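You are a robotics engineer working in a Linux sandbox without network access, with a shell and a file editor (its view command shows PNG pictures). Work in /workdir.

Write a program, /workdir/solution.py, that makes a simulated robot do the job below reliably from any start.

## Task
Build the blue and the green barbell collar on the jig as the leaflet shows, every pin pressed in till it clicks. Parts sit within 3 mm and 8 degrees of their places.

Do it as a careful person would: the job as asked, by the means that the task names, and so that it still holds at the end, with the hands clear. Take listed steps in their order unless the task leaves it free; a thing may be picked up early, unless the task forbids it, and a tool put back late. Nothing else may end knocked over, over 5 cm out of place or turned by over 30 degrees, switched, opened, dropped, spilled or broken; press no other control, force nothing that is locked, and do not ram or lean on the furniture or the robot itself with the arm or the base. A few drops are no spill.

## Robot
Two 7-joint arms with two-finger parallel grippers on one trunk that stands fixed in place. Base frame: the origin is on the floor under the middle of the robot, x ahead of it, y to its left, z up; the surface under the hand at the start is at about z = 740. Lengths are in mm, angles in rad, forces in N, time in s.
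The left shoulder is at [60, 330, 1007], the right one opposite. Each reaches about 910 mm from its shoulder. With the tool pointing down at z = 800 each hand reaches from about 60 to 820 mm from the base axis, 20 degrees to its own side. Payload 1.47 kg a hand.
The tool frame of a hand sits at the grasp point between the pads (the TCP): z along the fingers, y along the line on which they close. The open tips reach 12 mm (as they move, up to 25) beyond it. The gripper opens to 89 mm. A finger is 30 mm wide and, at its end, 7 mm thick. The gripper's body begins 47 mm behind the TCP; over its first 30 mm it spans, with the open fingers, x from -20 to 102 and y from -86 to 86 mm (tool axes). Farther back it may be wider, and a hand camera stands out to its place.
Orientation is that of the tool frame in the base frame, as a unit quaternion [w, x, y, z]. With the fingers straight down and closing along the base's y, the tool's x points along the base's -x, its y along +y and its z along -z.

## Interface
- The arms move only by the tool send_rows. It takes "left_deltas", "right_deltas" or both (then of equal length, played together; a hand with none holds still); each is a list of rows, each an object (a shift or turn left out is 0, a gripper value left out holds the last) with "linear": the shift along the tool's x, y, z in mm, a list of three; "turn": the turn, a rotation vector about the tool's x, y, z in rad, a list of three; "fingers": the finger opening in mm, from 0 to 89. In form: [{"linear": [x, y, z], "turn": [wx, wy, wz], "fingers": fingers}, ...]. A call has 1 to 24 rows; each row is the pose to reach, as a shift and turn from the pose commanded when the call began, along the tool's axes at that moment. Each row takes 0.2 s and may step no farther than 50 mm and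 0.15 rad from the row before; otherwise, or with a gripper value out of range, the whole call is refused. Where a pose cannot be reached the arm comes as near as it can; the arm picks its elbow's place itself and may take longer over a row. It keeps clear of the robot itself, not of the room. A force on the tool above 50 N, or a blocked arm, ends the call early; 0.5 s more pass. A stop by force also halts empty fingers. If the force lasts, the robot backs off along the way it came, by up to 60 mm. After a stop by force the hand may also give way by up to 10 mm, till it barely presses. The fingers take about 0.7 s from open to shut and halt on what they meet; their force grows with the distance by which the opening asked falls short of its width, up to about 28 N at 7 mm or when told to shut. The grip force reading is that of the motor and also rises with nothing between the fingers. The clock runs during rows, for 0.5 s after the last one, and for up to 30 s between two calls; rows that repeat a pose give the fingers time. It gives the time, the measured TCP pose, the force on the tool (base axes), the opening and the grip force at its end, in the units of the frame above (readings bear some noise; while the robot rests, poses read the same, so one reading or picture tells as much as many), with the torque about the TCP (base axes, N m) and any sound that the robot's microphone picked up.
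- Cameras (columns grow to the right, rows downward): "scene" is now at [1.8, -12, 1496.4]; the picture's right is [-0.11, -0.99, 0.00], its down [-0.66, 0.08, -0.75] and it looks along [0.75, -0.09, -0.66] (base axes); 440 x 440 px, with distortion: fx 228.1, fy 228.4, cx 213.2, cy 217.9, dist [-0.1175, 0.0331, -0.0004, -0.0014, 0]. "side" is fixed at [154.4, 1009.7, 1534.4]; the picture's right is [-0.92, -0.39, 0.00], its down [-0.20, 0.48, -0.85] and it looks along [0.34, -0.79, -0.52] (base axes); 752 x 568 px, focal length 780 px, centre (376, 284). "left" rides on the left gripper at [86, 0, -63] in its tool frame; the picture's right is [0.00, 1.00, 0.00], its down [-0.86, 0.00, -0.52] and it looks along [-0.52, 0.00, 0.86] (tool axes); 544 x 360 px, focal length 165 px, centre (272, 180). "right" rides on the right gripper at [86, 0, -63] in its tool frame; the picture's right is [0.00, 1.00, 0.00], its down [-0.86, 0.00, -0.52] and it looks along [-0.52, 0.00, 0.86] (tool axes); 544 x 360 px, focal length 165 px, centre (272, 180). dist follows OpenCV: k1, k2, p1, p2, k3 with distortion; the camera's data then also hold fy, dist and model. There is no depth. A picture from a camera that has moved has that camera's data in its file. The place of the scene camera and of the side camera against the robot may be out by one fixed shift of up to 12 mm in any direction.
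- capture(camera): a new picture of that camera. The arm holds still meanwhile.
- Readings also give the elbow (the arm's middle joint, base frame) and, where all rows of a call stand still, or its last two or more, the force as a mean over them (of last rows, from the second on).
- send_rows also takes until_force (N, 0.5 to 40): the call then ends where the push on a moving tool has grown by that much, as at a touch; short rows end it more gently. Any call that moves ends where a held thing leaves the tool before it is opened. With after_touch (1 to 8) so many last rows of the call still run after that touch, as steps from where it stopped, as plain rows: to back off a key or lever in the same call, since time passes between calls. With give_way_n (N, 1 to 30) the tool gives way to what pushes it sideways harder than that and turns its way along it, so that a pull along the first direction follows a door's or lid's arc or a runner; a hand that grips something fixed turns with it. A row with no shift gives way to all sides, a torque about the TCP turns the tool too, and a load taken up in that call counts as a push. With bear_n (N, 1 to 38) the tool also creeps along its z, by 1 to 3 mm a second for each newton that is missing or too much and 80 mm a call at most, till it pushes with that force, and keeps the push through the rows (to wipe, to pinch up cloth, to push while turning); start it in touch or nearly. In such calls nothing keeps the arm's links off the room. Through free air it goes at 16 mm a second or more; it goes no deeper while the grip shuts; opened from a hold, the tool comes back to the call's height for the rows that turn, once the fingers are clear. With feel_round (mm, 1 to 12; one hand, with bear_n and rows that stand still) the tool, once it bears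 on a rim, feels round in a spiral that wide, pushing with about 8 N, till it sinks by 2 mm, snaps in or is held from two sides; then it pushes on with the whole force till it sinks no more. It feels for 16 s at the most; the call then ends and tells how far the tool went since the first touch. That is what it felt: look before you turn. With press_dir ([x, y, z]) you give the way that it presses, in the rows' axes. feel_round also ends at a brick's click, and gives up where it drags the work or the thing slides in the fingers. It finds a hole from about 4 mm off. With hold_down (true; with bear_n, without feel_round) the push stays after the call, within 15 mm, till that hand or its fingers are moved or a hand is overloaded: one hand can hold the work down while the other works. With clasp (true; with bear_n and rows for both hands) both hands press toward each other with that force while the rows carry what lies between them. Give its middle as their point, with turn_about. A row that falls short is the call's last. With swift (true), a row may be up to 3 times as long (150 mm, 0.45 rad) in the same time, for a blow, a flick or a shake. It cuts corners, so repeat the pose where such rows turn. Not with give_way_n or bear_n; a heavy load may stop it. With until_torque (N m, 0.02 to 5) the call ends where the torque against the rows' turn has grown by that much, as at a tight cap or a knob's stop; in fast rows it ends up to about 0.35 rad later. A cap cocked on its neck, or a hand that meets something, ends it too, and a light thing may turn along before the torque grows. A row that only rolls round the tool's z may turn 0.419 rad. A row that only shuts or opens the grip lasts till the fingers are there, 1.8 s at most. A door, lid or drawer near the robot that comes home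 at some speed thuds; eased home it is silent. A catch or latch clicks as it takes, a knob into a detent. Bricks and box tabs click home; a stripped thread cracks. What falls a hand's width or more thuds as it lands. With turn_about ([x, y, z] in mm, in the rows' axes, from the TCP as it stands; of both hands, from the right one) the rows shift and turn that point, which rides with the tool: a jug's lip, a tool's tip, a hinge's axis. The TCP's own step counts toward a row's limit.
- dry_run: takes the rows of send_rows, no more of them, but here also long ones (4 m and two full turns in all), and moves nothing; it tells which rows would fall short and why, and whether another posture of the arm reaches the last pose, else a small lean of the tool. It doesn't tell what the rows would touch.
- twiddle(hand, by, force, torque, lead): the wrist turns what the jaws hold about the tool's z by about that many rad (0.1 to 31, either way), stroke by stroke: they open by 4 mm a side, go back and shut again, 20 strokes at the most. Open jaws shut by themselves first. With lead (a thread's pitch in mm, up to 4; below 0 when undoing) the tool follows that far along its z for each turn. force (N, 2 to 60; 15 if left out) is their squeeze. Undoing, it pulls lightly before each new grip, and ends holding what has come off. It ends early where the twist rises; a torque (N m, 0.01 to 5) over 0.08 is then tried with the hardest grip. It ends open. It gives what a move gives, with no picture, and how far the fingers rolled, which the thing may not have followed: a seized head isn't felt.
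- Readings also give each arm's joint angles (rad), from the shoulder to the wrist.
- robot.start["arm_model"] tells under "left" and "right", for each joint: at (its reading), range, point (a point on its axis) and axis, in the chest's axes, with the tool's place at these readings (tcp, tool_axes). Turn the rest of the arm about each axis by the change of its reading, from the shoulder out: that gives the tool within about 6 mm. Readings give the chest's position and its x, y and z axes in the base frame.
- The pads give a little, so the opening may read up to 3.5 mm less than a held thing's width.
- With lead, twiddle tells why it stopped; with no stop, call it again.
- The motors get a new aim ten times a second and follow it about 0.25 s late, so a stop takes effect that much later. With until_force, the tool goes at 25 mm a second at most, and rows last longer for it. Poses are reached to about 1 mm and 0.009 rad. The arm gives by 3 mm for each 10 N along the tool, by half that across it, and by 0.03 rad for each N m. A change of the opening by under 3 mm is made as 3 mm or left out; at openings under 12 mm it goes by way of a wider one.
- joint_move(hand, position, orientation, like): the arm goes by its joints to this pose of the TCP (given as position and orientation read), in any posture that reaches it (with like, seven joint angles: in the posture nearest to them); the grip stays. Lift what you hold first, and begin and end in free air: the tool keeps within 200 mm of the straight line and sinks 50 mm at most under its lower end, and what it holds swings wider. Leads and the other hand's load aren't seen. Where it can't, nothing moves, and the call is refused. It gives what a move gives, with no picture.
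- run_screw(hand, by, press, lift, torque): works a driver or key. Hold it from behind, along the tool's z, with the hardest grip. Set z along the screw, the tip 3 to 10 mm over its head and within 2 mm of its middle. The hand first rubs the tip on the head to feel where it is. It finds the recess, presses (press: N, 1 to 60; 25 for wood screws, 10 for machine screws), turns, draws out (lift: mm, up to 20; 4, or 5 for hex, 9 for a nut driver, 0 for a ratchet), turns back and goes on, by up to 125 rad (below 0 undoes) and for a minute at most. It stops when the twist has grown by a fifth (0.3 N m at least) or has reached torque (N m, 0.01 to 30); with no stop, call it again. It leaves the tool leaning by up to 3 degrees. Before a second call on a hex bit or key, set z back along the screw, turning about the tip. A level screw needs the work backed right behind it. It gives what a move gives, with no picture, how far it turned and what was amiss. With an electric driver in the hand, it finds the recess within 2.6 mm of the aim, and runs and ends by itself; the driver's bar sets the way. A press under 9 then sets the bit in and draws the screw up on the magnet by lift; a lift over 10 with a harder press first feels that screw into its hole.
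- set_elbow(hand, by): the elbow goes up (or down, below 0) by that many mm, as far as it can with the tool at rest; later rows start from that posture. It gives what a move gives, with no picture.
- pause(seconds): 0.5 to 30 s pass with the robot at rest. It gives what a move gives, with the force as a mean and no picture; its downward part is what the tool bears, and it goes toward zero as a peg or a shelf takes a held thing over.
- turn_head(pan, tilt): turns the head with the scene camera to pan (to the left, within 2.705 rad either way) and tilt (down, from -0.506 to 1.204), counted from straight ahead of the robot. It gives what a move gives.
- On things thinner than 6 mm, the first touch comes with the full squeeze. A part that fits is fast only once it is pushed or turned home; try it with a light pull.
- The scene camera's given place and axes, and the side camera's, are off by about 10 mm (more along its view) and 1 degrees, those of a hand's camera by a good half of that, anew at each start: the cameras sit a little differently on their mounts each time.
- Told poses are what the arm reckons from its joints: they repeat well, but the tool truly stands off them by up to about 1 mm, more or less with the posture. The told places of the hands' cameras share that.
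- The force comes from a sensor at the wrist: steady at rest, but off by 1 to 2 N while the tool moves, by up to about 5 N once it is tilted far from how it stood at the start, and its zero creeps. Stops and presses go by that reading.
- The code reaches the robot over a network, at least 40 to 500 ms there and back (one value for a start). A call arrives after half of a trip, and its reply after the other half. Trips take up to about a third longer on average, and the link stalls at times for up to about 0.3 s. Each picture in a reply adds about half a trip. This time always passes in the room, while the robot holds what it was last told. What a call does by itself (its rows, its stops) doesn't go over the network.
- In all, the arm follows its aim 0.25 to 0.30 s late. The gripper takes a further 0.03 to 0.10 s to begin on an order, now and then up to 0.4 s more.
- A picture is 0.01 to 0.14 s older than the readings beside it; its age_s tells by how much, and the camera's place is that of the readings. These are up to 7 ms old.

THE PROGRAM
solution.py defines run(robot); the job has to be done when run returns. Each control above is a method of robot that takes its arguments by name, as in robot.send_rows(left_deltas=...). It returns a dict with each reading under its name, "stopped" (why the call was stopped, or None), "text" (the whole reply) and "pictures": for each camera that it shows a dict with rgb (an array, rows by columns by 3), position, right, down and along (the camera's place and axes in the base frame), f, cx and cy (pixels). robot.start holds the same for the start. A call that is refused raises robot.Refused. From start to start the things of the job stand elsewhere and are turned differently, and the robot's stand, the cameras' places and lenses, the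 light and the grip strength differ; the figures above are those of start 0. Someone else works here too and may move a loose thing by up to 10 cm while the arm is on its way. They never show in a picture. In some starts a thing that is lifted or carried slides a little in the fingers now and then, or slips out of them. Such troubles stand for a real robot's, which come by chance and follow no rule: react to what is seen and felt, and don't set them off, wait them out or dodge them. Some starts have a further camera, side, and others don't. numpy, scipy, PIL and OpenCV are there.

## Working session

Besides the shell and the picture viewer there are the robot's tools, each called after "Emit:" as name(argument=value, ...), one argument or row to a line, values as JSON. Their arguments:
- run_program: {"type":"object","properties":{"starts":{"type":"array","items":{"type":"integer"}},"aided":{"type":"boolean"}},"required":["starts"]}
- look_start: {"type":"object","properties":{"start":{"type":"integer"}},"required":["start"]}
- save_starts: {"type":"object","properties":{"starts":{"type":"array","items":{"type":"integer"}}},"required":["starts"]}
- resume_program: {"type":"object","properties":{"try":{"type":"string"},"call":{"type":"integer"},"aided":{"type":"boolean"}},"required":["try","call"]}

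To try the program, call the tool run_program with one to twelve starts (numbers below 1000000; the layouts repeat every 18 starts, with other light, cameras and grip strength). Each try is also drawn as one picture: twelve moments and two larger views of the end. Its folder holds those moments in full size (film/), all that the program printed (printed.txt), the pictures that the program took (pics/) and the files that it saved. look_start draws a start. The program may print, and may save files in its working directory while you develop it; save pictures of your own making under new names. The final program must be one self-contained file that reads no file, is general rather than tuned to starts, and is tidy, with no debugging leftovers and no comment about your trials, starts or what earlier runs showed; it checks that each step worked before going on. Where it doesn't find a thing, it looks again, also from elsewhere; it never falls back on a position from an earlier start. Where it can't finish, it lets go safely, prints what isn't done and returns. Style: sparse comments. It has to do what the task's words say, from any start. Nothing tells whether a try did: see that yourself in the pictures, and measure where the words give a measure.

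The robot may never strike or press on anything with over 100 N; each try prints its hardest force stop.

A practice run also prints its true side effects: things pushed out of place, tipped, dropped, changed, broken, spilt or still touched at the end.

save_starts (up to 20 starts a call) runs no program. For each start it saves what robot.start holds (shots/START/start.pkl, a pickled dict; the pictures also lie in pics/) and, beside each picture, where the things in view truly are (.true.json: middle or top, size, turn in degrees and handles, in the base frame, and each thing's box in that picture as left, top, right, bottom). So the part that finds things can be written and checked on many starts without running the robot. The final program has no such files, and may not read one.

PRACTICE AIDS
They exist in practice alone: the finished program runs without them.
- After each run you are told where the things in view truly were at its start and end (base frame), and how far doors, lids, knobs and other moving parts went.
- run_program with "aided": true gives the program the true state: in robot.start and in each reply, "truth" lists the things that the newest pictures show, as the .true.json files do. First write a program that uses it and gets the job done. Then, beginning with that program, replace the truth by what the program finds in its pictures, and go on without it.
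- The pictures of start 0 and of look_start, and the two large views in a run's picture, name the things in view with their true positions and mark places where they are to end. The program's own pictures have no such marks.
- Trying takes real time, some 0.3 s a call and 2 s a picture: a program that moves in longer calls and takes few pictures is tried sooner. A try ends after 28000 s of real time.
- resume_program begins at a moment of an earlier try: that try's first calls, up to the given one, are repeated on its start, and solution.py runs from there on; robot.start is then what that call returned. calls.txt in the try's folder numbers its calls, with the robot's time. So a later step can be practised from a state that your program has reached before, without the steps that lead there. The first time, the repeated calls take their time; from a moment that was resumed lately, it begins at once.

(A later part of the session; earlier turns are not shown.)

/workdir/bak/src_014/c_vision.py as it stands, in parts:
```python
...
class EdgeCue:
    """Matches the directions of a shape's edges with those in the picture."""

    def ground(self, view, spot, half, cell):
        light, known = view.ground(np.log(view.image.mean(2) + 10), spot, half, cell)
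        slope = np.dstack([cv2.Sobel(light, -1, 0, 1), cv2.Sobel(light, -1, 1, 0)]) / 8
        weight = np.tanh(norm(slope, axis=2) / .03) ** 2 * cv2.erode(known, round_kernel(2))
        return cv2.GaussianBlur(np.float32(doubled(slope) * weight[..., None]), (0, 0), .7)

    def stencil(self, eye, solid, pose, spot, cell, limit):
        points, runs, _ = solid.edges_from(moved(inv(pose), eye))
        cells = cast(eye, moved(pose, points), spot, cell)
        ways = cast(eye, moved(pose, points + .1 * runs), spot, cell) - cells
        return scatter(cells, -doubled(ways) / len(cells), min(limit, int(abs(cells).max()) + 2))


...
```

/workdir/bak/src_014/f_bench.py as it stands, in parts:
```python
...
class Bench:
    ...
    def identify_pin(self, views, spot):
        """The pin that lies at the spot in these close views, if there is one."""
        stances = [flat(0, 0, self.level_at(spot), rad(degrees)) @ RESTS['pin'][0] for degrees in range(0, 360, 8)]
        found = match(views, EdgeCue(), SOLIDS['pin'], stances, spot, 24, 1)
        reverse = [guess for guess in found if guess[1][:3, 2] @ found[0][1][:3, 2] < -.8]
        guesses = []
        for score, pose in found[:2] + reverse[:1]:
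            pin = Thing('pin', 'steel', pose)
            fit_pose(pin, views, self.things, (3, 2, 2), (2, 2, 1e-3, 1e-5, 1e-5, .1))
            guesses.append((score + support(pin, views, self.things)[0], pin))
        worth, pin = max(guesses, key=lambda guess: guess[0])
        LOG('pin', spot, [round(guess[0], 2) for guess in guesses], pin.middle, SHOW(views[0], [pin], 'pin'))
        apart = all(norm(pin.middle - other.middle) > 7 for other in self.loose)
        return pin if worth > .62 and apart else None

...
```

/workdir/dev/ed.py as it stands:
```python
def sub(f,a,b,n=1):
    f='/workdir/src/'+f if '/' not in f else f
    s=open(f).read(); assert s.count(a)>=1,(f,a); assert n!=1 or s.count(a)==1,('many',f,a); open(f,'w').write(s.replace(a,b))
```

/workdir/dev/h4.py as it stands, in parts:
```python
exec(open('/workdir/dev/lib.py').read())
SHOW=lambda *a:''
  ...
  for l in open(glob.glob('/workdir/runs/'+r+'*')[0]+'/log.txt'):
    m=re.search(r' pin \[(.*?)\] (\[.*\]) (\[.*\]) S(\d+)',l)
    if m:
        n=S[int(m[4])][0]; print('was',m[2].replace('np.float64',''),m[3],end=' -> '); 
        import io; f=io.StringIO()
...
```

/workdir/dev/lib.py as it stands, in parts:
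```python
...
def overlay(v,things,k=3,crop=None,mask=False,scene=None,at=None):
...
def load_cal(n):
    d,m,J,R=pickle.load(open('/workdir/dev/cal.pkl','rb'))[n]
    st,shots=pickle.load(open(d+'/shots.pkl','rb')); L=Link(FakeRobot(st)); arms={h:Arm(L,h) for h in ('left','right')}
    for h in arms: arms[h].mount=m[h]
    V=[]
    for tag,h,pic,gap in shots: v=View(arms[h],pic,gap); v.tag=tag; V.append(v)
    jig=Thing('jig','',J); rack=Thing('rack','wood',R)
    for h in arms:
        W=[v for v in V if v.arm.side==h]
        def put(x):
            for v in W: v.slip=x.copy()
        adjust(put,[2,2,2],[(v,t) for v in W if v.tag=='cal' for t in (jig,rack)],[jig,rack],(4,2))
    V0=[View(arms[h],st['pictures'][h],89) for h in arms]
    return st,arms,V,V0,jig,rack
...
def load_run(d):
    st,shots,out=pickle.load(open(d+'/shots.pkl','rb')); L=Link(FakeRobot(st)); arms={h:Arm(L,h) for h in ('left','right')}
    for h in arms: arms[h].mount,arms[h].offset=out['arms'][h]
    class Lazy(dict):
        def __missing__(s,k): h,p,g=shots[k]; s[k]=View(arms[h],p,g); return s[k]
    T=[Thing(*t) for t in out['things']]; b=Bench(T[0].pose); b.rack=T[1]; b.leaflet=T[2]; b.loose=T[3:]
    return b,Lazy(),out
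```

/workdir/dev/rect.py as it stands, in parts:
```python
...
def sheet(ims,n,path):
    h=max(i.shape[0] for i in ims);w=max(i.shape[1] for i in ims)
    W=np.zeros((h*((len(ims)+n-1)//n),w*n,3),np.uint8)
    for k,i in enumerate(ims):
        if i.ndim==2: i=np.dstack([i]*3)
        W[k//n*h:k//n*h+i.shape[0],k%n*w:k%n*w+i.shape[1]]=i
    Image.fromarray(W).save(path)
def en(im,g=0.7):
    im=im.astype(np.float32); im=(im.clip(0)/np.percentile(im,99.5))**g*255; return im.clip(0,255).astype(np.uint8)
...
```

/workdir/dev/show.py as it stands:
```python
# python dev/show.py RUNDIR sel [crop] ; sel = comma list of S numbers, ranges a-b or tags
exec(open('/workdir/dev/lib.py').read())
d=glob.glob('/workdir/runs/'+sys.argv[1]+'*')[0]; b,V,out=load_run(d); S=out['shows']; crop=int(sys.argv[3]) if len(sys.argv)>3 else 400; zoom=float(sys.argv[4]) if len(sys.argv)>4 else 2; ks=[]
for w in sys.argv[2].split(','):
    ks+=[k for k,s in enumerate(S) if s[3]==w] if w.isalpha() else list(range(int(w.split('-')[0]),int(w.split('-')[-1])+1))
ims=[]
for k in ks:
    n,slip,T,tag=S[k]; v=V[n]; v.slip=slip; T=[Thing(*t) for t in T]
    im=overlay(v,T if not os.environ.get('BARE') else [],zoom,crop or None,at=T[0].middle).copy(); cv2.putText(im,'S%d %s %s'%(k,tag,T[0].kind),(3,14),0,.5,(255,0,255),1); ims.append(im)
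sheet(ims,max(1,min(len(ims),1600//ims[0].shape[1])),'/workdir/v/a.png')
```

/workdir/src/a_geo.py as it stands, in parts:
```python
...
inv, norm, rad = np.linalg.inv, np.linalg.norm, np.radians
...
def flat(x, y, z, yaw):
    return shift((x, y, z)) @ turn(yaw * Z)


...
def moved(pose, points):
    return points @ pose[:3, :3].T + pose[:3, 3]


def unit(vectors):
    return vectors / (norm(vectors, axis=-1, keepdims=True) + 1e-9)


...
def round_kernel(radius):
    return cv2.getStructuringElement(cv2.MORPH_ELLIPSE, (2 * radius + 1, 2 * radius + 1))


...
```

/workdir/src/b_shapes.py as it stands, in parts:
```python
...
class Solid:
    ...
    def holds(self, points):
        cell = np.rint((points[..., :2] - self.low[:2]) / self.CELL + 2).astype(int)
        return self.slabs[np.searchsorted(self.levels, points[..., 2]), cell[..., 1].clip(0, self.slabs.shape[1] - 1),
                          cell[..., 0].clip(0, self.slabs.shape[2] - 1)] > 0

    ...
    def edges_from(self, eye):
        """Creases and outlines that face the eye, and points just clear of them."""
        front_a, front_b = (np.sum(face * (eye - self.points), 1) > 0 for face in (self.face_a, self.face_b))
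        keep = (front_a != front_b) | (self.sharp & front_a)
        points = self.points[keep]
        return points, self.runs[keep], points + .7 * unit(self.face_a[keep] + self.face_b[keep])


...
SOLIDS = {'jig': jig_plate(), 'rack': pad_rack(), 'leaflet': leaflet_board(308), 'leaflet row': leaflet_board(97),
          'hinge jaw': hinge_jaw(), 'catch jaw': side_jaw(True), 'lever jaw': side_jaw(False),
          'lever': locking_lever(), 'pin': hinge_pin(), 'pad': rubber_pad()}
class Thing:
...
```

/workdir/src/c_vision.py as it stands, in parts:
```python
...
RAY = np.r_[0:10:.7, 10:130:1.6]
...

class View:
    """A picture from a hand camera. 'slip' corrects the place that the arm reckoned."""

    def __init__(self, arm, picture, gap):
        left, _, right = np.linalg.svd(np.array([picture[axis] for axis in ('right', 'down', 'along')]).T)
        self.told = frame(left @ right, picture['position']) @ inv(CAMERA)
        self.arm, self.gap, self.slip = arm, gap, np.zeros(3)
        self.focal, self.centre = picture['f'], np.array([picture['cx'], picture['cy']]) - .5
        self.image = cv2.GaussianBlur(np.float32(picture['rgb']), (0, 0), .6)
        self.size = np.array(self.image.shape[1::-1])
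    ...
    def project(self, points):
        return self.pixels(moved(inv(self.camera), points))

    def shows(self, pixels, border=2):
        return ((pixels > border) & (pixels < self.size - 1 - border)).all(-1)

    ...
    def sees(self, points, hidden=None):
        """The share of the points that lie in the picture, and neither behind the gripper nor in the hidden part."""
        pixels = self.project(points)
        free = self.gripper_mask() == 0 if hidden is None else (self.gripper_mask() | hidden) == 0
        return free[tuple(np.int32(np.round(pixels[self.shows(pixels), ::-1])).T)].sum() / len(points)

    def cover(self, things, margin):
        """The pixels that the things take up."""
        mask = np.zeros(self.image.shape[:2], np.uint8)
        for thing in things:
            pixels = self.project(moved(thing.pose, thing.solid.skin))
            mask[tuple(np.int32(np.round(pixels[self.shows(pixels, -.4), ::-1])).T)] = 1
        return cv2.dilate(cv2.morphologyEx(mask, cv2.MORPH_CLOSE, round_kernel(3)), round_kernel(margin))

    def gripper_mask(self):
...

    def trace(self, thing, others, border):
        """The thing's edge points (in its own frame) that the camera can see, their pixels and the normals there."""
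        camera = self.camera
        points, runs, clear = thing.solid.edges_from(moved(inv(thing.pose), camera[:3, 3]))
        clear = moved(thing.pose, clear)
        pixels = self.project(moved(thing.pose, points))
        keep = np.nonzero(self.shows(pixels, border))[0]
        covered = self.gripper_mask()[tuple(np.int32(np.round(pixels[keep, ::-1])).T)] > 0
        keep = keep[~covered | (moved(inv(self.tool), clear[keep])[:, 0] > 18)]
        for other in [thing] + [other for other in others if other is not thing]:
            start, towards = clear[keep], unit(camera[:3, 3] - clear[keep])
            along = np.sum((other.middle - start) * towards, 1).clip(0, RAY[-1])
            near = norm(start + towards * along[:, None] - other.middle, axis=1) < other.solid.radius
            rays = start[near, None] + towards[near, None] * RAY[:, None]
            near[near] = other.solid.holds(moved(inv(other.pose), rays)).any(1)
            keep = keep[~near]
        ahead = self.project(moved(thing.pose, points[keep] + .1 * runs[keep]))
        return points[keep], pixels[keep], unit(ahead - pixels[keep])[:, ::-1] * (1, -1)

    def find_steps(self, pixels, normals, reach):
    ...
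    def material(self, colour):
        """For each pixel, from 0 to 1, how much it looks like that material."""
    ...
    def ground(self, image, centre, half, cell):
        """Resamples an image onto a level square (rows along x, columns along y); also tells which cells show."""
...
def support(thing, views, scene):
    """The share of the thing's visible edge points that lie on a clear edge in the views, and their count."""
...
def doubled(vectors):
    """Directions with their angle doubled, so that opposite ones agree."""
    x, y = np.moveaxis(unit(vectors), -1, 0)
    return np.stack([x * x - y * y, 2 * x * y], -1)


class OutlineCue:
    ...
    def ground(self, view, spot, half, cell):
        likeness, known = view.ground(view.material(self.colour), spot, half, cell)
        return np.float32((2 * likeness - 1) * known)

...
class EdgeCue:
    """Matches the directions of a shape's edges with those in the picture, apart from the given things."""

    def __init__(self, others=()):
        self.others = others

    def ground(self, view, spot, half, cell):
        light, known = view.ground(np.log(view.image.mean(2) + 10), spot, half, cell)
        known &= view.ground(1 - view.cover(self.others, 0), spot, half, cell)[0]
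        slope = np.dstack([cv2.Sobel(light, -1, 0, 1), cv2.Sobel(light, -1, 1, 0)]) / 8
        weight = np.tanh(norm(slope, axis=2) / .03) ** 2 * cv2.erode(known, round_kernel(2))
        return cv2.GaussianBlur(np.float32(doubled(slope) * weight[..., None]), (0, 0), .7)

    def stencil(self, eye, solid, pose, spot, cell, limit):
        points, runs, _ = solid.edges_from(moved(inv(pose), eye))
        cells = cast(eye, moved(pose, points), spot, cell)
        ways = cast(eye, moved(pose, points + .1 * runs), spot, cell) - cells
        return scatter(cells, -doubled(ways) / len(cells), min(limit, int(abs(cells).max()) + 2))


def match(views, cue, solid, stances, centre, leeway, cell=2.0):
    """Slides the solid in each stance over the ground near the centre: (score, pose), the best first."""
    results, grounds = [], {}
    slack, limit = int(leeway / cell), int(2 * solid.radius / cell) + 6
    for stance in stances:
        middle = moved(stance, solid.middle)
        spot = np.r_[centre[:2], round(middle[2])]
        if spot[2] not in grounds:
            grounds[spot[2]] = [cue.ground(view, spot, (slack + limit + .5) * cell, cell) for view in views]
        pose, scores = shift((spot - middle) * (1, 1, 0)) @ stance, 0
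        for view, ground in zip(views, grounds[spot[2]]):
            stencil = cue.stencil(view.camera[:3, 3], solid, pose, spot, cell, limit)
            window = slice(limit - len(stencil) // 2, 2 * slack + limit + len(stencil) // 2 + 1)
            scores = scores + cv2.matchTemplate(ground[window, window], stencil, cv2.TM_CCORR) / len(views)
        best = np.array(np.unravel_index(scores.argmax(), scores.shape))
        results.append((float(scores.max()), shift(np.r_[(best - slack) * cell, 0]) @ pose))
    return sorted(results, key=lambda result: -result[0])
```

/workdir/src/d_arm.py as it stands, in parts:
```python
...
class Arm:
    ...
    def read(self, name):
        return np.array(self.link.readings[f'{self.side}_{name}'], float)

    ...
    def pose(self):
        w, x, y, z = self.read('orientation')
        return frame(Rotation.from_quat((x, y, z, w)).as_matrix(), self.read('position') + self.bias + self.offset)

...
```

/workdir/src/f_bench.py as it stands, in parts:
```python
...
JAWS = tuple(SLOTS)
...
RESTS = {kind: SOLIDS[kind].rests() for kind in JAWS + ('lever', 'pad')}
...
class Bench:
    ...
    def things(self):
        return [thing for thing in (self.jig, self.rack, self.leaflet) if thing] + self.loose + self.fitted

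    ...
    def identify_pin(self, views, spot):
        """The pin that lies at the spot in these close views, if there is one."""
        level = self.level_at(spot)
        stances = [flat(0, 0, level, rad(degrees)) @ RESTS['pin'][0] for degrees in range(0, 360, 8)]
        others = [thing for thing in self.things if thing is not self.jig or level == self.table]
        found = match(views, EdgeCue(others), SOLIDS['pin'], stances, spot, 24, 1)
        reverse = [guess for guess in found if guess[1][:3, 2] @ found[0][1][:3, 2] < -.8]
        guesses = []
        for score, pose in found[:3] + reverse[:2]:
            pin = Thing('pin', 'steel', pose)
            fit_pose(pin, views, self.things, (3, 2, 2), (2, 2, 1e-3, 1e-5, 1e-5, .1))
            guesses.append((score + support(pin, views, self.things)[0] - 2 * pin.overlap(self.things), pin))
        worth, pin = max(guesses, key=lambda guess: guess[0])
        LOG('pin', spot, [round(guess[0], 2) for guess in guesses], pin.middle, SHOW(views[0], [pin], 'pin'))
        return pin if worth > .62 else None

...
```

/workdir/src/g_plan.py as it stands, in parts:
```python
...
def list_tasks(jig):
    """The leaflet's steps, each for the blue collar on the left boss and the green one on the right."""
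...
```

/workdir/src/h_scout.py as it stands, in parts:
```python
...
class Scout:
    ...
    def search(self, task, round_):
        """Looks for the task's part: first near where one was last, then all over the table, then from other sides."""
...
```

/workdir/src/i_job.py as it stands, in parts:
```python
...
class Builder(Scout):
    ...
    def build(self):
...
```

View /workdir/runs/018_start15/film.png

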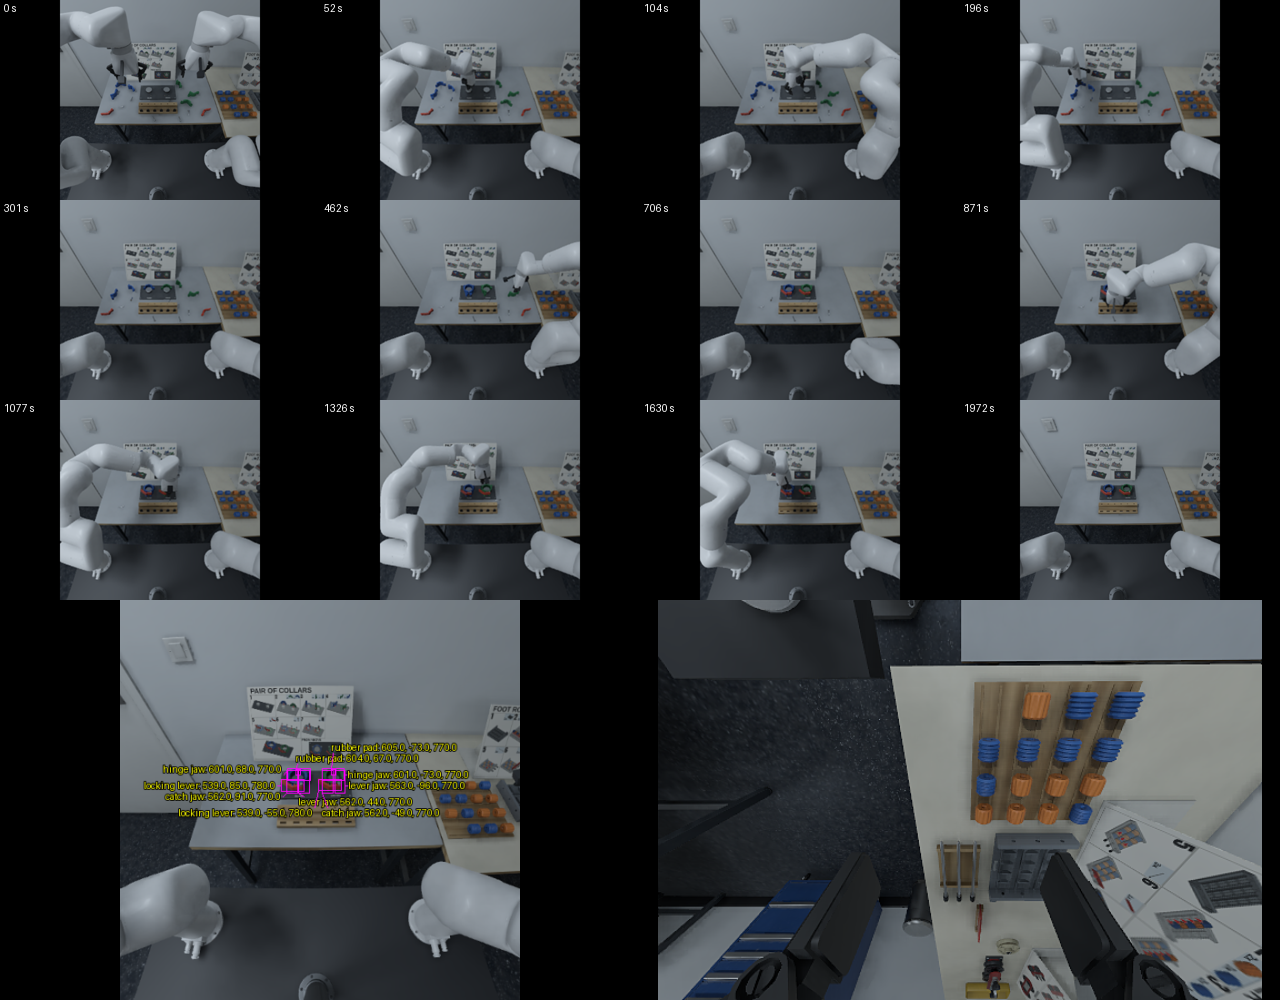

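```bash
cd /workdir && for d in runs/007* runs/009* runs/013* runs/017*; do echo $d $(stat -c %y $d/solution.py | cut -c12-19) $(stat -c %y $d/printed.txt | cut -c12-19) $(stat -c %y $d/pics/$(ls $d/pics | head -1) | cut -c12-19) $(grep END $d/log.txt 2>/dev/null); done; nproc; sed -i 's/    def __missing__(s,k): h,p,g=shots\[k\]/    def __missing__(s,k): h,p,g=shots[k]/' dev/lib.py; python dev/show.py 018_start15 0,1,2,3,4,17,18,19,22,23,40,41 400 2.5
```

```text
runs/007_start13 19:01:00 19:02:05 00:00:00
runs/007_start5 19:01:00 19:02:09 00:00:00
runs/007_start7 19:01:00 19:02:05 00:00:00
runs/007_start9 19:00:59 19:02:01 00:00:00
runs/009_start18 19:25:39 19:25:39 00:00:00
runs/009_start22 19:25:38 19:25:39 00:00:00
runs/009_start26 19:25:53 19:25:53 00:00:00
runs/009_start27 19:25:53 19:25:53 00:00:00
runs/009_start28 19:25:38 19:25:39 00:00:00
runs/009_start31 19:25:38 19:25:39 00:00:00
runs/013_start15 20:31:37 20:58:43 00:00:00 1395 #980 END real 1625.39
runs/013_start3 20:31:38 20:46:39 00:00:00 960 #475 END real 900.07
runs/013_start4 20:31:38 20:47:39 00:00:00 888 #571 END real 960.13
runs/017_start15 21:41:32 22:00:42 00:00:00 1044 #783 END real 1149.06
runs/017_start3 21:41:32 22:01:22 00:00:00 1262 #897 END real 1188.39
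2
```

View /workdir/v/a.png

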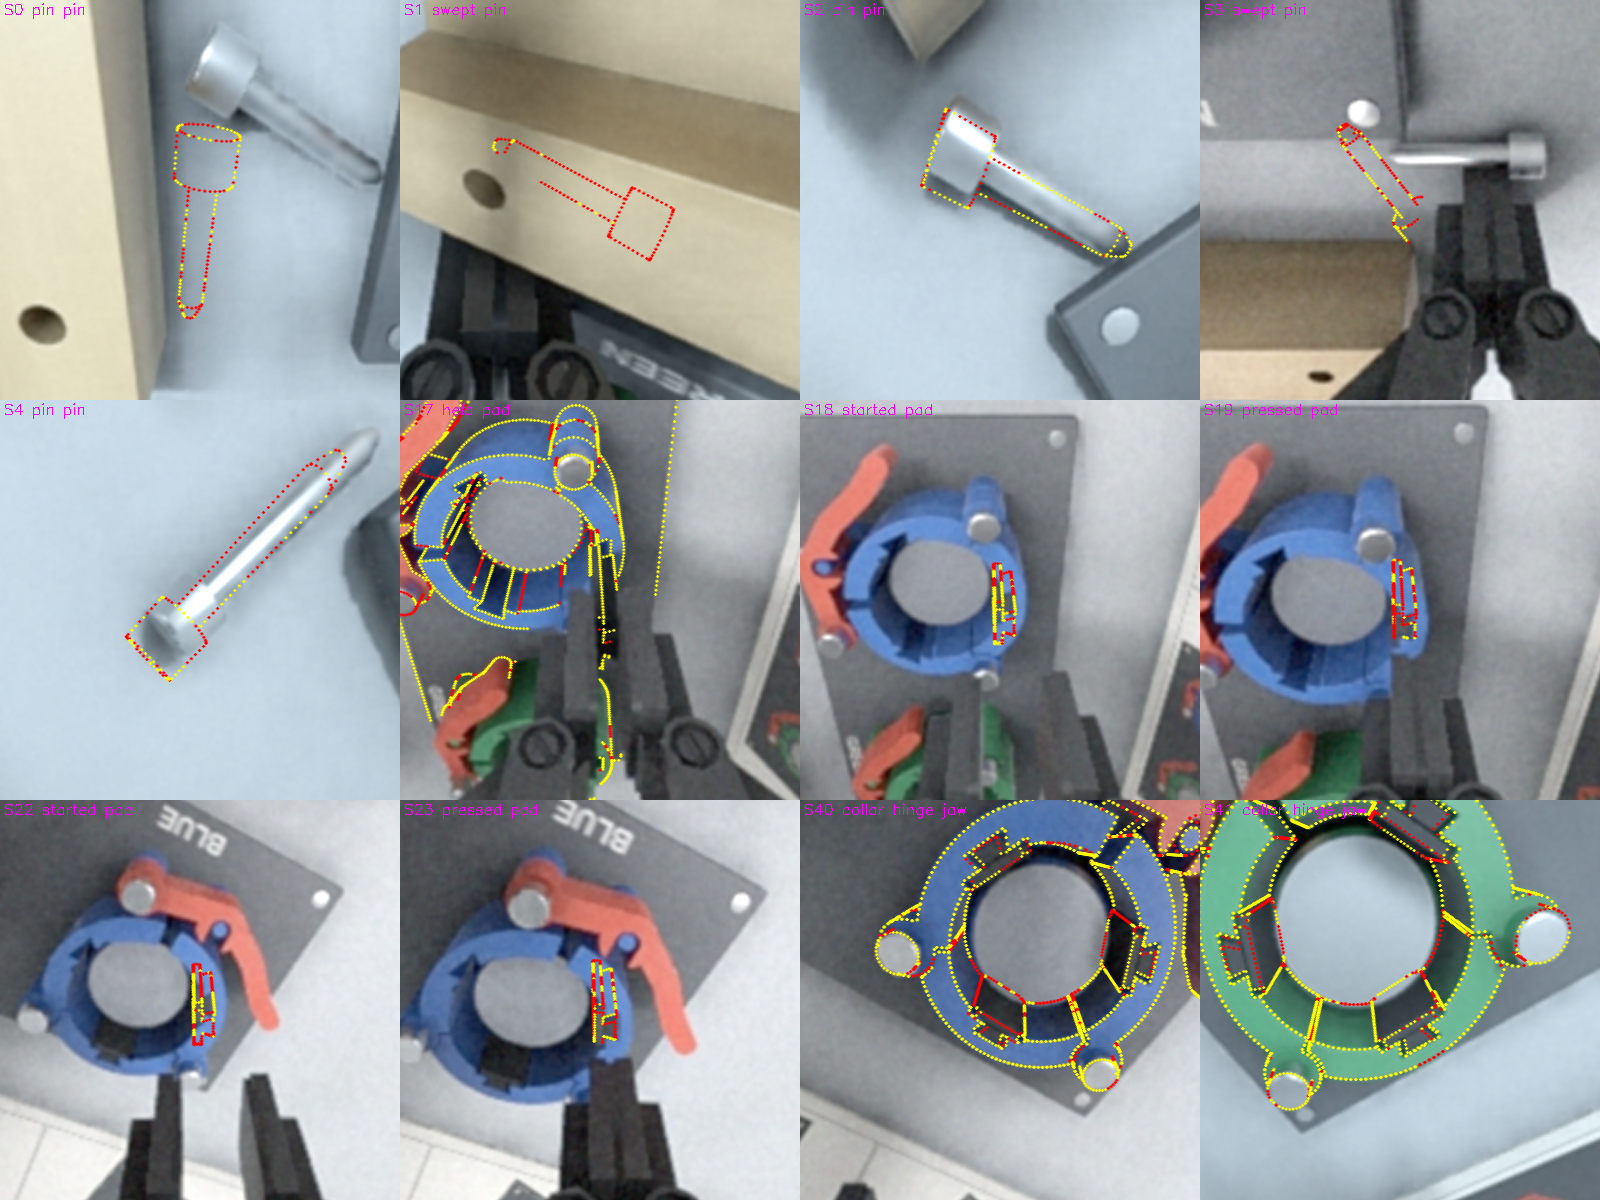

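```bash
cd /workdir
cat > dev/pinset.py <<'EOF'
exec(open('/workdir/dev/lib.py').read())
import re,io
SHOW=lambda *a:''
def cases(pats=('013','014','017','018')):
  for d in sorted(d for p in pats for d in glob.glob('/workdir/runs/'+p+'*')):
    if not os.path.exists(d+'/shots.pkl'): continue
    b,V,out=load_run(d); S=out['shows']; b.loose=[t for t in b.loose if t.kind!='pin']; last=-1
    for l in open(d+'/log.txt'):
        m=re.search(r' pin \[(.*?)\] (\[.*\]) (\[.*\]) S(\d+)',l)
        if m:
            n=S[int(m[4])][0]
            if n!=last: yield d[-11:]+' S'+m[4],b,[V[n],V[n+1]],np.array(m[1].split(),float),Thing(*S[int(m[4])][2][0])
            last=n
def quiet(f,*a):
    with contextlib.redirect_stdout(io.StringIO()) as s: r=f(*a)
    return r,s.getvalue().replace('np.float64','')
EOF
cat > dev/h5.py <<'EOF'
exec(open('/workdir/dev/pinset.py').read())
ims=[]
for name,b,W,spot,old in cases():
    row_=[]
    for v in W:
        g,k=v.ground(v.image,np.r_[spot[:2],b.table+4],36,.6); row_.append(en(g))
    im=np.hstack(row_).copy(); cv2.putText(im,'%d'%len(ims),(2,12),0,.45,(255,0,255),1); ims.append(im)
print(len(ims)); sheet(ims,6,'/workdir/v/a.png')
EOF
python dev/h5.py
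```

```text
35
```

View /workdir/v/a.png

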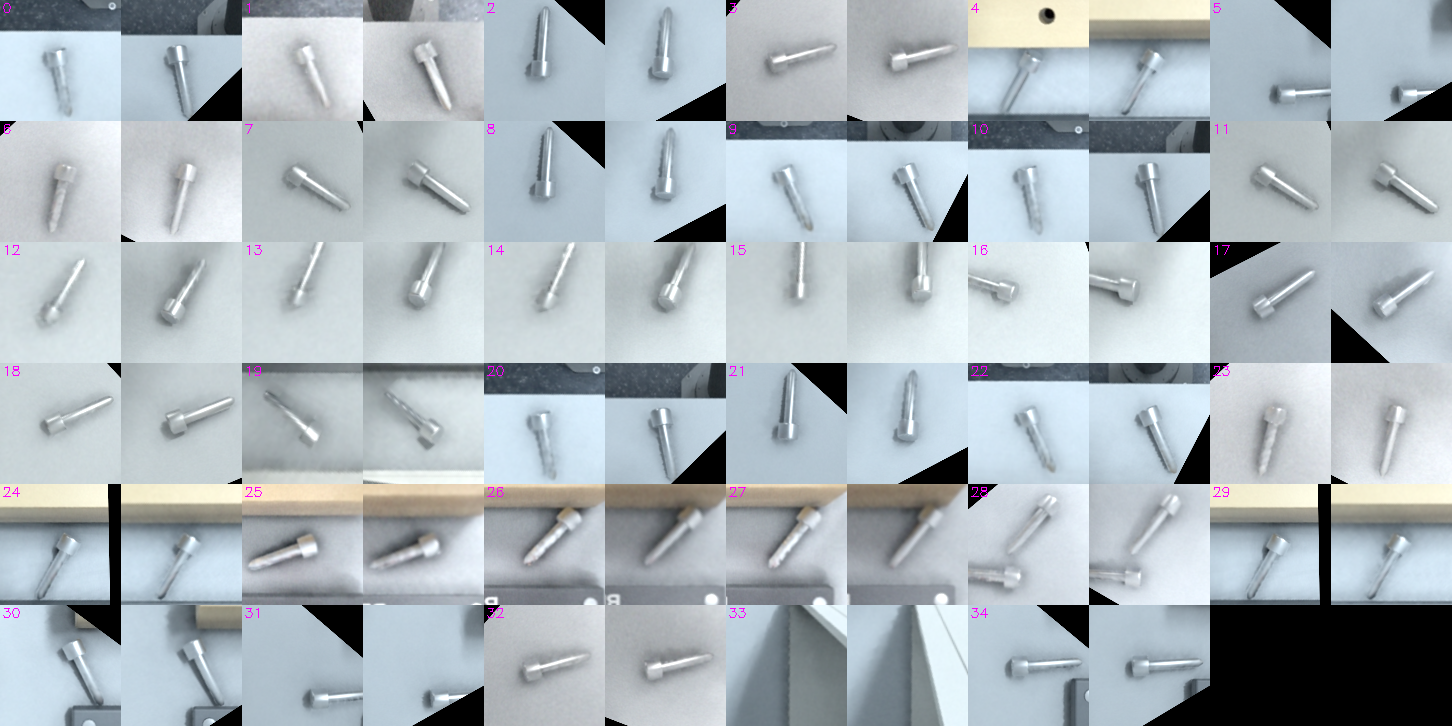

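```bash
cd /workdir && cat > dev/h6.py <<'EOF'
exec(open('/workdir/dev/pinset.py').read())
C=list(cases())
class Cue2(EdgeCue):
    def __init__(s,others,hp,sur,th): s.others,s.hp,s.sur,s.th=others,hp,sur,th
    def ground(self, view, spot, half, cell):
        light, known = view.ground(np.log(view.image.mean(2) + 10), spot, half, cell)
        known &= view.ground(1 - view.cover(self.others, 0), spot, half, cell)[0]
        slope = np.dstack([cv2.Sobel(light, -1, 0, 1), cv2.Sobel(light, -1, 1, 0)]) / 8
        if self.hp: slope=slope-np.dstack([cv2.medianBlur(np.float32(slope[...,k]),5) for k in (0,1)])*0-cv2.GaussianBlur(slope*known[...,None],(0,0),self.hp)
        weight = np.tanh(norm(slope, axis=2) / self.th) ** 2 * cv2.erode(known, round_kernel(2))
        g=np.float32(doubled(slope) * weight[..., None])
        return cv2.GaussianBlur(g, (0, 0), .7)-(self.sur*cv2.GaussianBlur(g,(0,0),7) if self.sur else 0)
st0=None
for hp,sur,th in ((0,0,.03),(3,0,.03),(0,1,.03),(3,1,.03),(3,.5,.05),(0,.5,.06),(3,0,.06)):
    out=[]
    for i,(name,b,W,spot,old) in enumerate(C):
        if i not in (0,1,4,5,10,12,13,15,19,20,23,24,25,27,28,29,31,33): continue
        stances=[flat(0,0,b.table,rad(d))@RESTS['pin'][0] for d in range(0,360,8)]
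        f=match(W,Cue2(b.things,hp,sur,th),SOLIDS['pin'],stances,spot,34,1)
        mid=lambda p:moved(p,SOLIDS['pin'].middle); p0=f[0][1]
        rev=max([s for s,p in f if p[:3,2]@p0[:3,2]<-.8]); far=max([s for s,p in f if abs(p[:3,2]@p0[:3,2])<.9 or norm(mid(p)-mid(p0))>25])
        out.append('%d:%d/%d/%d%s'%(i,100*f[0][0],100*rev,100*far,'' if norm(mid(p0)-old.middle)<5 and p0[:3,2]@old.pose[:3,2]>.9 else '*'))
    print(hp,sur,th,' '.join(out))
EOF
python dev/h6.py
```

```text
0 0 0.03 0:38/28/20 1:43/27/22 4:30/21/23 5:31/26/22 10:38/29/20 12:34/28/20 13:34/27/17 15:34/28/17 19:30/22/17 20:37/27/20 23:38/34/27 24:33/23/32* 25:42/39/25 27:39/32/27 28:39/31/36 29:31/23/29 31:31/26/23 33:28/26/22*
3 0 0.03 0:33/24/27 1:40/25/25 4:30/18/13 5:29/25/17 10:34/26/26 12:31/27/17 13:32/25/15 15:30/25/14 19:27/18/17 20:31/24/26 23:35/34/24 24:29/22/21* 25:43/37/24 27:41/31/21 28:33/26/30 29:27/21/21* 31:27/23/21 33:18/16/17*
0 1 0.03 0:23/15/14 1:26/15/13 4:19/12/13 5:19/14/17 10:24/16/16 12:18/15/10 13:18/14/12 15:19/15/11 19:21/14/12 20:24/15/13 23:22/17/13 24:21/15/19* 25:28/21/20 27:26/18/16 28:25/16/23 29:21/15/18* 31:19/14/17 33:16/12/12
3 1 0.03 0:23/15/16 1:27/14/14 4:21/12/10 5:20/15/14 10:23/16/17 12:19/17/10 13:19/15/8 15:19/15/9 19:21/12/11 20:22/15/17 23:23/19/14 24:20/16/16* 25:31/19/14 27:28/17/17 28:23/15/19 29:20/15/16* 31:20/14/13 33:11/8/9*
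3 0.5 0.05 0:25/18/19 1:31/17/17 4:21/13/9 5:20/18/16 10:25/19/18 12:22/20/12 13:22/18/10 15:21/17/9 19:18/12/12 20:24/18/19 23:26/23/16 24:21/17/13* 25:37/26/18 27:33/21/21 28:25/16/21 29:21/17/13* 31:20/17/16 33:13/9/10*
0 0.5 0.06 0:26/19/13 1:30/17/12 4:21/13/12 5:20/17/15 10:27/20/15 12:21/19/12 13:22/17/10 15:21/17/13 19:19/14/12 20:26/18/14 23:24/20/12 24:22/16/20* 25:35/25/16 27:30/22/17 28:24/17/24 29:21/16/19* 31:20/16/15 33:14/14/11*
3 0 0.06 0:27/22/22 1:34/22/21 4:23/14/11 5:23/21/18* 10:28/22/21 12:24/22/14 13:25/21/12 15:23/19/10 19:18/13/12 20:26/21/22 23:28/28/19 24:23/18/13* 25:42/32/22 27:37/26/26 28:26/18/24 29:22/18/14* 31:22/20/18 33:14/10/11*
```

```bash
cd /workdir && python - <<'EOF'
exec(open('/workdir/dev/ed.py').read())
sub('c_vision.py','''    """Matches the directions of a shape's edges with those in the picture, apart from the given things."""

    def __init__(self, others=()):
        self.others = others

    def ground(self, view, spot, half, cell):
        light, known = view.ground(np.log(view.image.mean(2) + 10), spot, half, cell)
        known &= view.ground(1 - view.cover(self.others, 0), spot, half, cell)[0]
        slope = np.dstack([cv2.Sobel(light, -1, 0, 1), cv2.Sobel(light, -1, 1, 0)]) / 8
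        weight =''','''    """Matches the directions of a shape's edges with those in the picture."""

    def slopes(self, view, spot, half, cell):
        light, known = view.ground(np.log(view.image.mean(2) + 10), spot, half, cell)
        return np.dstack([cv2.Sobel(light, -1, 0, 1), cv2.Sobel(light, -1, 1, 0)]) / 8, known

    def ground(self, view, spot, half, cell):
        slope, known = self.slopes(view, spot, half, cell)
        weight =''')
sub('c_vision.py','''def match(views, cue,''','''class DetailCue(EdgeCue):
    """Matches the edges of a small thing, heeding neither soft shadows nor the edges of the other things."""

    def __init__(self, others):
        self.others = others

    def slopes(self, view, spot, half, cell):
        slope, known = super().slopes(view, spot, half, cell)
        known &= view.ground(1 - view.cover(self.others, 0), spot, half, cell)[0]
        return slope - cv2.GaussianBlur(slope * known[..., None], (0, 0), 3), known

    def ground(self, view, spot, half, cell):
        directions = super().ground(view, spot, half, cell)
        return directions - cv2.GaussianBlur(directions, (0, 0), 7)


def match(views, cue,''')
sub('f_bench.py','''match(views, EdgeCue(others), SOLIDS['pin'], stances, spot, 24, 1)''','''match(views, DetailCue(others), SOLIDS['pin'], stances, spot, 34, 1)''')
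sub('f_bench.py','''found[:3] + reverse[:2]:''','''found[:2] + reverse[:1]:''')
sub('f_bench.py','''guesses.append((score + support(''','''guesses.append((3 * score + support(''')
sub('f_bench.py','''worth > .62 else''','''worth > .8 else''')
EOF
cat > dev/h7.py <<'EOF'
exec(open('/workdir/dev/pinset.py').read())
ims=[]
for i,(name,b,W,spot,old) in enumerate(cases()):
    pin,s=quiet(b.identify_pin,W,spot); s2=''
    if pin:
        b.loose.append(pin); p2,s2=quiet(b.identify_pin,W,spot); b.loose.remove(pin)
    f=lambda s:re.findall(r'\] \[(.*?)\]',s)[0].replace('(','').replace(')','') if s else ''
    print(i,f(s),'| second:',max(eval(f(s2))) if s2 else '',end=' ;; ' if i%2==0 else '\n')
    if pin: ims.append(overlay(W[0],[pin],1.6,160,at=pin.middle))
sheet(ims,9,'/workdir/v/a.png')
EOF
python dev/h7.py
```

```text
0 1.19, 1.3, 0.69 | second: 0.69 ;; 1 1.46, 1.27, 0.71 | second: 0.72
2 1.24, 1.15, 0.91 | second: 0.34 ;; 3 1.34, 1.02, 0.93 | second: 0.32
4 1.28, 1.06, 0.38 | second: 0.41 ;; 5 0.88, 0.89, 0.79 | second: 0.43
6 1.37, 1.16, 0.95 | second: 0.46 ;; 7 1.45, 1.25, 1.0 | second: 0.25
8 1.56, 1.07, 0.92 | second: 0.12 ;; 9 1.38, 1.19, 0.79 | second: 0.71
10 1.17, 1.22, 0.9 | second: 0.72 ;; 11 1.44, 1.32, 1.02 | second: 0.26
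12 1.08, 0.97, 0.97 | second: 0.38 ;; 13 1.11, 0.83, 0.83 | second: 0.25
14 1.11, 0.92, 0.92 | second: 0.17 ;; 15 1.12, 1.22, 0.98 | second: 0.42
16 1.42, 1.21, 0.68 | second: 0.29 ;; 17 1.31, 1.16, 0.88 | second: 0.5
18 1.47, 1.12, 0.99 | second: 0.36 ;; 19 1.35, 1.06, 0.88 | second: 0.25
20 1.18, 1.21, 0.7 | second: 0.69 ;; 21 1.38, 1.14, 0.89 | second: 0.42
22 1.42, 1.17, 0.91 | second: 0.75 ;; 23 1.29, 1.27, 0.91 | second: 0.55
24 1.11, 1.01, 0.82 | second: 0.48 ;; 25 1.61, 1.5, 0.93 | second: 0.67
26 1.46, 1.4, 0.84 | second: 0.65 ;; 27 1.52, 1.23, 0.87 | second: 0.67
28 1.18, 1.02, 0.85 | second: 1.02 ;; 29 1.09, 0.99, 0.82 | second: 0.48
30 1.39, 1.41, 0.62 | second: 0.55 ;; 31 0.87, 0.86, 0.67 | second: 0.49
32 1.35, 1.09, 0.89 | second: 0.4 ;; 33 0.49, 0.42, 0.39 | second: 
34 1.56, 1.2, 1.03 | second: 0.37 ;; 
```

View /workdir/v/a.png

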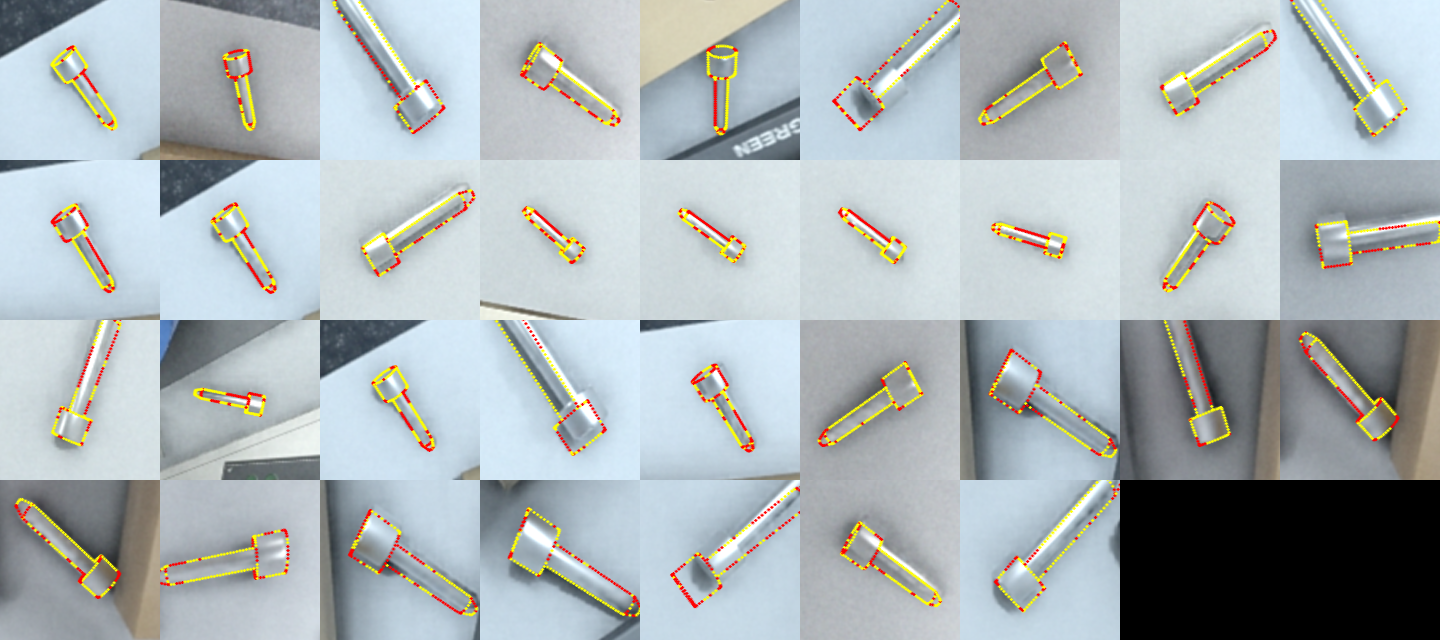

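```bash
cd /workdir && python - <<'EOF'
exec(open('/workdir/dev/ed.py').read())
sub('c_vision.py','''    def trace(self, thing, others, border):
        """The thing's edge points (in its own frame) that the camera can see, their pixels and the normals there."""
        camera = self.camera
        points, runs, clear = thing.solid.edges_from(moved(inv(thing.pose), camera[:3, 3]))
        clear = moved(thing.pose, clear)
        pixels = self.project(moved(thing.pose, points))
        keep = np.nonzero(self.shows(pixels, border))[0]
        covered = self.gripper_mask()[tuple(np.int32(np.round(pixels[keep, ::-1])).T)] > 0
        keep = keep[~covered | (moved(inv(self.tool), clear[keep])[:, 0] > 18)]
        for other in [thing] + [other for other in others if other is not thing]:
            start, towards = clear[keep], unit(camera[:3, 3] - clear[keep])
            along = np.sum((other.middle - start) * towards, 1).clip(0, RAY[-1])
            near = norm(start + towards * along[:, None] - other.middle, axis=1) < other.solid.radius
            rays = start[near, None] + towards[near, None] * RAY[:, None]
            near[near] = other.solid.holds(moved(inv(other.pose), rays)).any(1)
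            keep = keep[~near]
        ahead = self.project(moved(thing.pose, points[keep] + .1 * runs[keep]))
        return points[keep], pixels[keep], unit(ahead - pixels[keep])[:, ::-1] * (1, -1)
''','''    def in_sight(self, points, things, border):
        """The indices of the points that neither the gripper nor the things hide."""
        eye, pixels = self.camera[:3, 3], self.project(points)
        keep = np.nonzero(self.shows(pixels, border))[0]
        keep = keep[(self.gripper_mask()[indices(pixels[keep])] == 0) | (moved(inv(self.tool), points[keep])[:, 0] > 18)]
        for thing in dict.fromkeys(things):
            start, towards = points[keep], unit(eye - points[keep])
            along = np.sum((thing.middle - start) * towards, 1).clip(0, RAY[-1])
            near = norm(start + towards * along[:, None] - thing.middle, axis=1) < thing.solid.radius
            rays = start[near, None] + towards[near, None] * RAY[:, None]
            near[near] = thing.solid.holds(moved(inv(thing.pose), rays)).any(1)
            keep = keep[~near]
        return keep

    def trace(self, thing, others, border):
        """The thing's edge points (in its own frame) that the camera can see, their pixels and the normals there."""
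        points, runs, clear = thing.solid.edges_from(moved(inv(thing.pose), self.camera[:3, 3]))
        keep = self.in_sight(moved(thing.pose, clear), [thing] + others, border)
        pixels, ahead = (self.project(moved(thing.pose, points[keep] + step * runs[keep])) for step in (0, .1))
        return points[keep], pixels, unit(ahead - pixels)[:, ::-1] * (1, -1)

    def sample(self, thing, others, colour):
        """How much each pixel in which the thing should show looks like that material."""
        points = moved(thing.pose, thing.solid.skin[::2])
        points = points + 1.5 * unit(self.camera[:3, 3] - points)
        pixels = self.project(points[self.in_sight(points, [thing] + others, 2)])
        return self.material(colour)[indices(np.unique(np.round(pixels), axis=0))]
''')
sub('c_vision.py','''class View:
''','''def indices(pixels):
    return tuple(np.int32(np.round(pixels[:, ::-1])).T)


class View:
''')
sub('c_vision.py','''free[tuple(np.int32(np.round(pixels[self.shows(pixels), ::-1])).T)]''','''free[indices(pixels[self.shows(pixels)])]''')
sub('c_vision.py','''mask[tuple(np.int32(np.round(pixels[self.shows(pixels, -.4), ::-1])).T)]''','''mask[indices(pixels[self.shows(pixels, -.4)])]''')
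EOF
cat > dev/h8.py <<'EOF'
exec(open('/workdir/dev/lib.py').read())
def go(r,ks,kinds):
  b,V,out=load_run('/workdir/runs/'+r); S=out['shows']; T=list_tasks(b.jig); TH=[Thing(t.kind,t.colour,t.goals[0]) for t in T]
  for k in ks:
    n,slip,_,tag=S[k]; v=V[n]; v.slip=slip; o=[]
    for i,(t,th) in enumerate(zip(T,TH)):
        if t.kind not in kinds or norm(th.middle-v.camera[:3,3])>220: continue
        col=t.base.colour if t.kind in('pad','pin') else t.colour
        a=v.sample(th,[b.jig]+TH[:8 if i<8 else 14],col)
        if len(a)>12: o.append('%d:%.2f(%d)'%(i,a.mean(),len(a))+('b%.2f'%v.sample(th,[b.jig]+TH[:14],'black').mean() if t.kind=='pad' else ''))
    print(k,tag,' '.join(o))
go('018_start15',[17,18,19,21,22,23,26,27,29,30,31,34,35,38,39,40,41],('pad',))
go('018_start15',[7,9,13,15,40,41],('pin',))
go('017_start3',[17,18,20,21,23,24,34,35],JAWS+('lever',))
EOF
python dev/h8.py
```

```text
17 held 14:0.86(46)b0.14 15:0.72(50)b0.03 16:0.97(292)b0.02
18 started 14:0.70(39)b0.30 15:0.61(44)b0.04 16:1.00(230)b0.00
19 pressed 14:0.63(36)b0.37 15:0.56(46)b0.05 16:0.99(295)b0.01
21 held 14:0.28(291)b0.69 15:0.73(45)b0.27 16:0.82(46)b0.01 18:0.29(51)b0.54
22 started 14:0.32(231)b0.68 15:0.50(41)b0.50 16:0.82(43)b0.04 18:0.08(51)b0.63
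23 pressed 14:0.26(301)b0.74 15:0.28(40)b0.72 16:0.85(49)b0.01 18:0.03(51)b0.69 19:1.00(318)b0.00
26 started 14:0.51(43)b0.18 15:0.36(232)b0.58 16:0.57(41)b0.43 17:0.77(51)b0.19 18:0.99(48)b0.01 19:0.97(351)b0.03
27 pressed 14:0.53(47)b0.20 15:0.41(296)b0.55 16:0.58(41)b0.42 17:0.74(51)b0.20 18:1.00(51)b0.00 19:0.94(355)b0.06
29 held 16:0.56(17)b0.44 17:0.67(50)b0.33 18:0.75(50)b0.05 19:0.96(322)b0.03
30 started 16:0.44(53)b0.56 17:0.49(42)b0.51 18:0.78(48)b0.04 19:0.96(278)b0.04
31 pressed 16:0.73(22)b0.27 17:0.49(50)b0.51 18:0.72(51)b0.05 19:0.95(326)b0.03
34 started 17:0.24(235)b0.75 18:0.48(42)b0.52 19:0.80(44)b0.06
35 pressed 16:0.97(18)b0.03 17:0.18(299)b0.78 18:0.22(43)b0.76 19:0.77(50)b0.03
38 started 17:0.24(46)b0.47 18:0.12(278)b0.77 19:0.45(43)b0.53
39 pressed 17:0.24(51)b0.52 18:0.07(317)b0.71 19:0.33(48)b0.67
40 collar 14:0.25(260)b0.75 15:0.20(261)b0.78 16:0.58(84)b0.42 17:0.15(342)b0.85
41 collar 14:0.56(56)b0.44 17:0.08(333)b0.92 18:0.28(77)b0.72 19:0.08(324)b0.92
7 held 8:0.30(118) 9:0.48(94) 10:0.26(89) 11:0.41(95) 12:0.44(90) 13:0.40(95)
9 pressed 8:0.55(119) 10:0.46(96) 11:0.38(46) 12:0.58(93) 13:0.80(93)
13 held 10:0.50(81) 11:0.19(96) 12:0.66(84) 13:0.75(47)
15 pressed 11:0.38(110) 12:0.04(43) 13:0.67(108)
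40 collar 8:0.57(67) 9:0.58(83) 10:0.39(62) 12:0.59(111)
41 collar 10:0.60(129) 11:0.55(86) 12:0.66(91) 13:0.65(92)
17 held 1:0.91(438) 3:0.98(410) 4:1.00(907) 5:0.78(338) 6:0.00(162) 7:0.00(285)
18 placed 1:0.90(407) 3:0.97(421) 4:0.99(908) 5:0.98(416) 6:0.00(193) 7:0.00(279)
20 held 0:1.00(363) 2:0.96(493) 4:0.72(299) 6:0.26(84)
21 placed 0:1.00(334) 2:0.96(639) 6:0.79(134)
23 held 0:1.00(165) 1:0.98(290) 2:0.98(658) 3:0.86(340) 4:0.52(419) 5:0.95(81) 6:0.77(395) 7:0.49(94)
24 placed 0:1.00(149) 1:0.98(256) 2:0.98(577) 3:0.79(348) 4:0.57(377) 6:0.77(447) 7:0.90(141)
34 held 0:0.97(452) 1:0.99(407) 2:0.94(432) 3:0.99(318) 4:0.73(303) 5:0.98(213) 6:0.75(152)
35 started 0:0.99(326) 1:1.00(359) 3:0.90(538) 4:0.65(479) 5:0.90(154) 6:0.51(226) 7:0.87(192)
```

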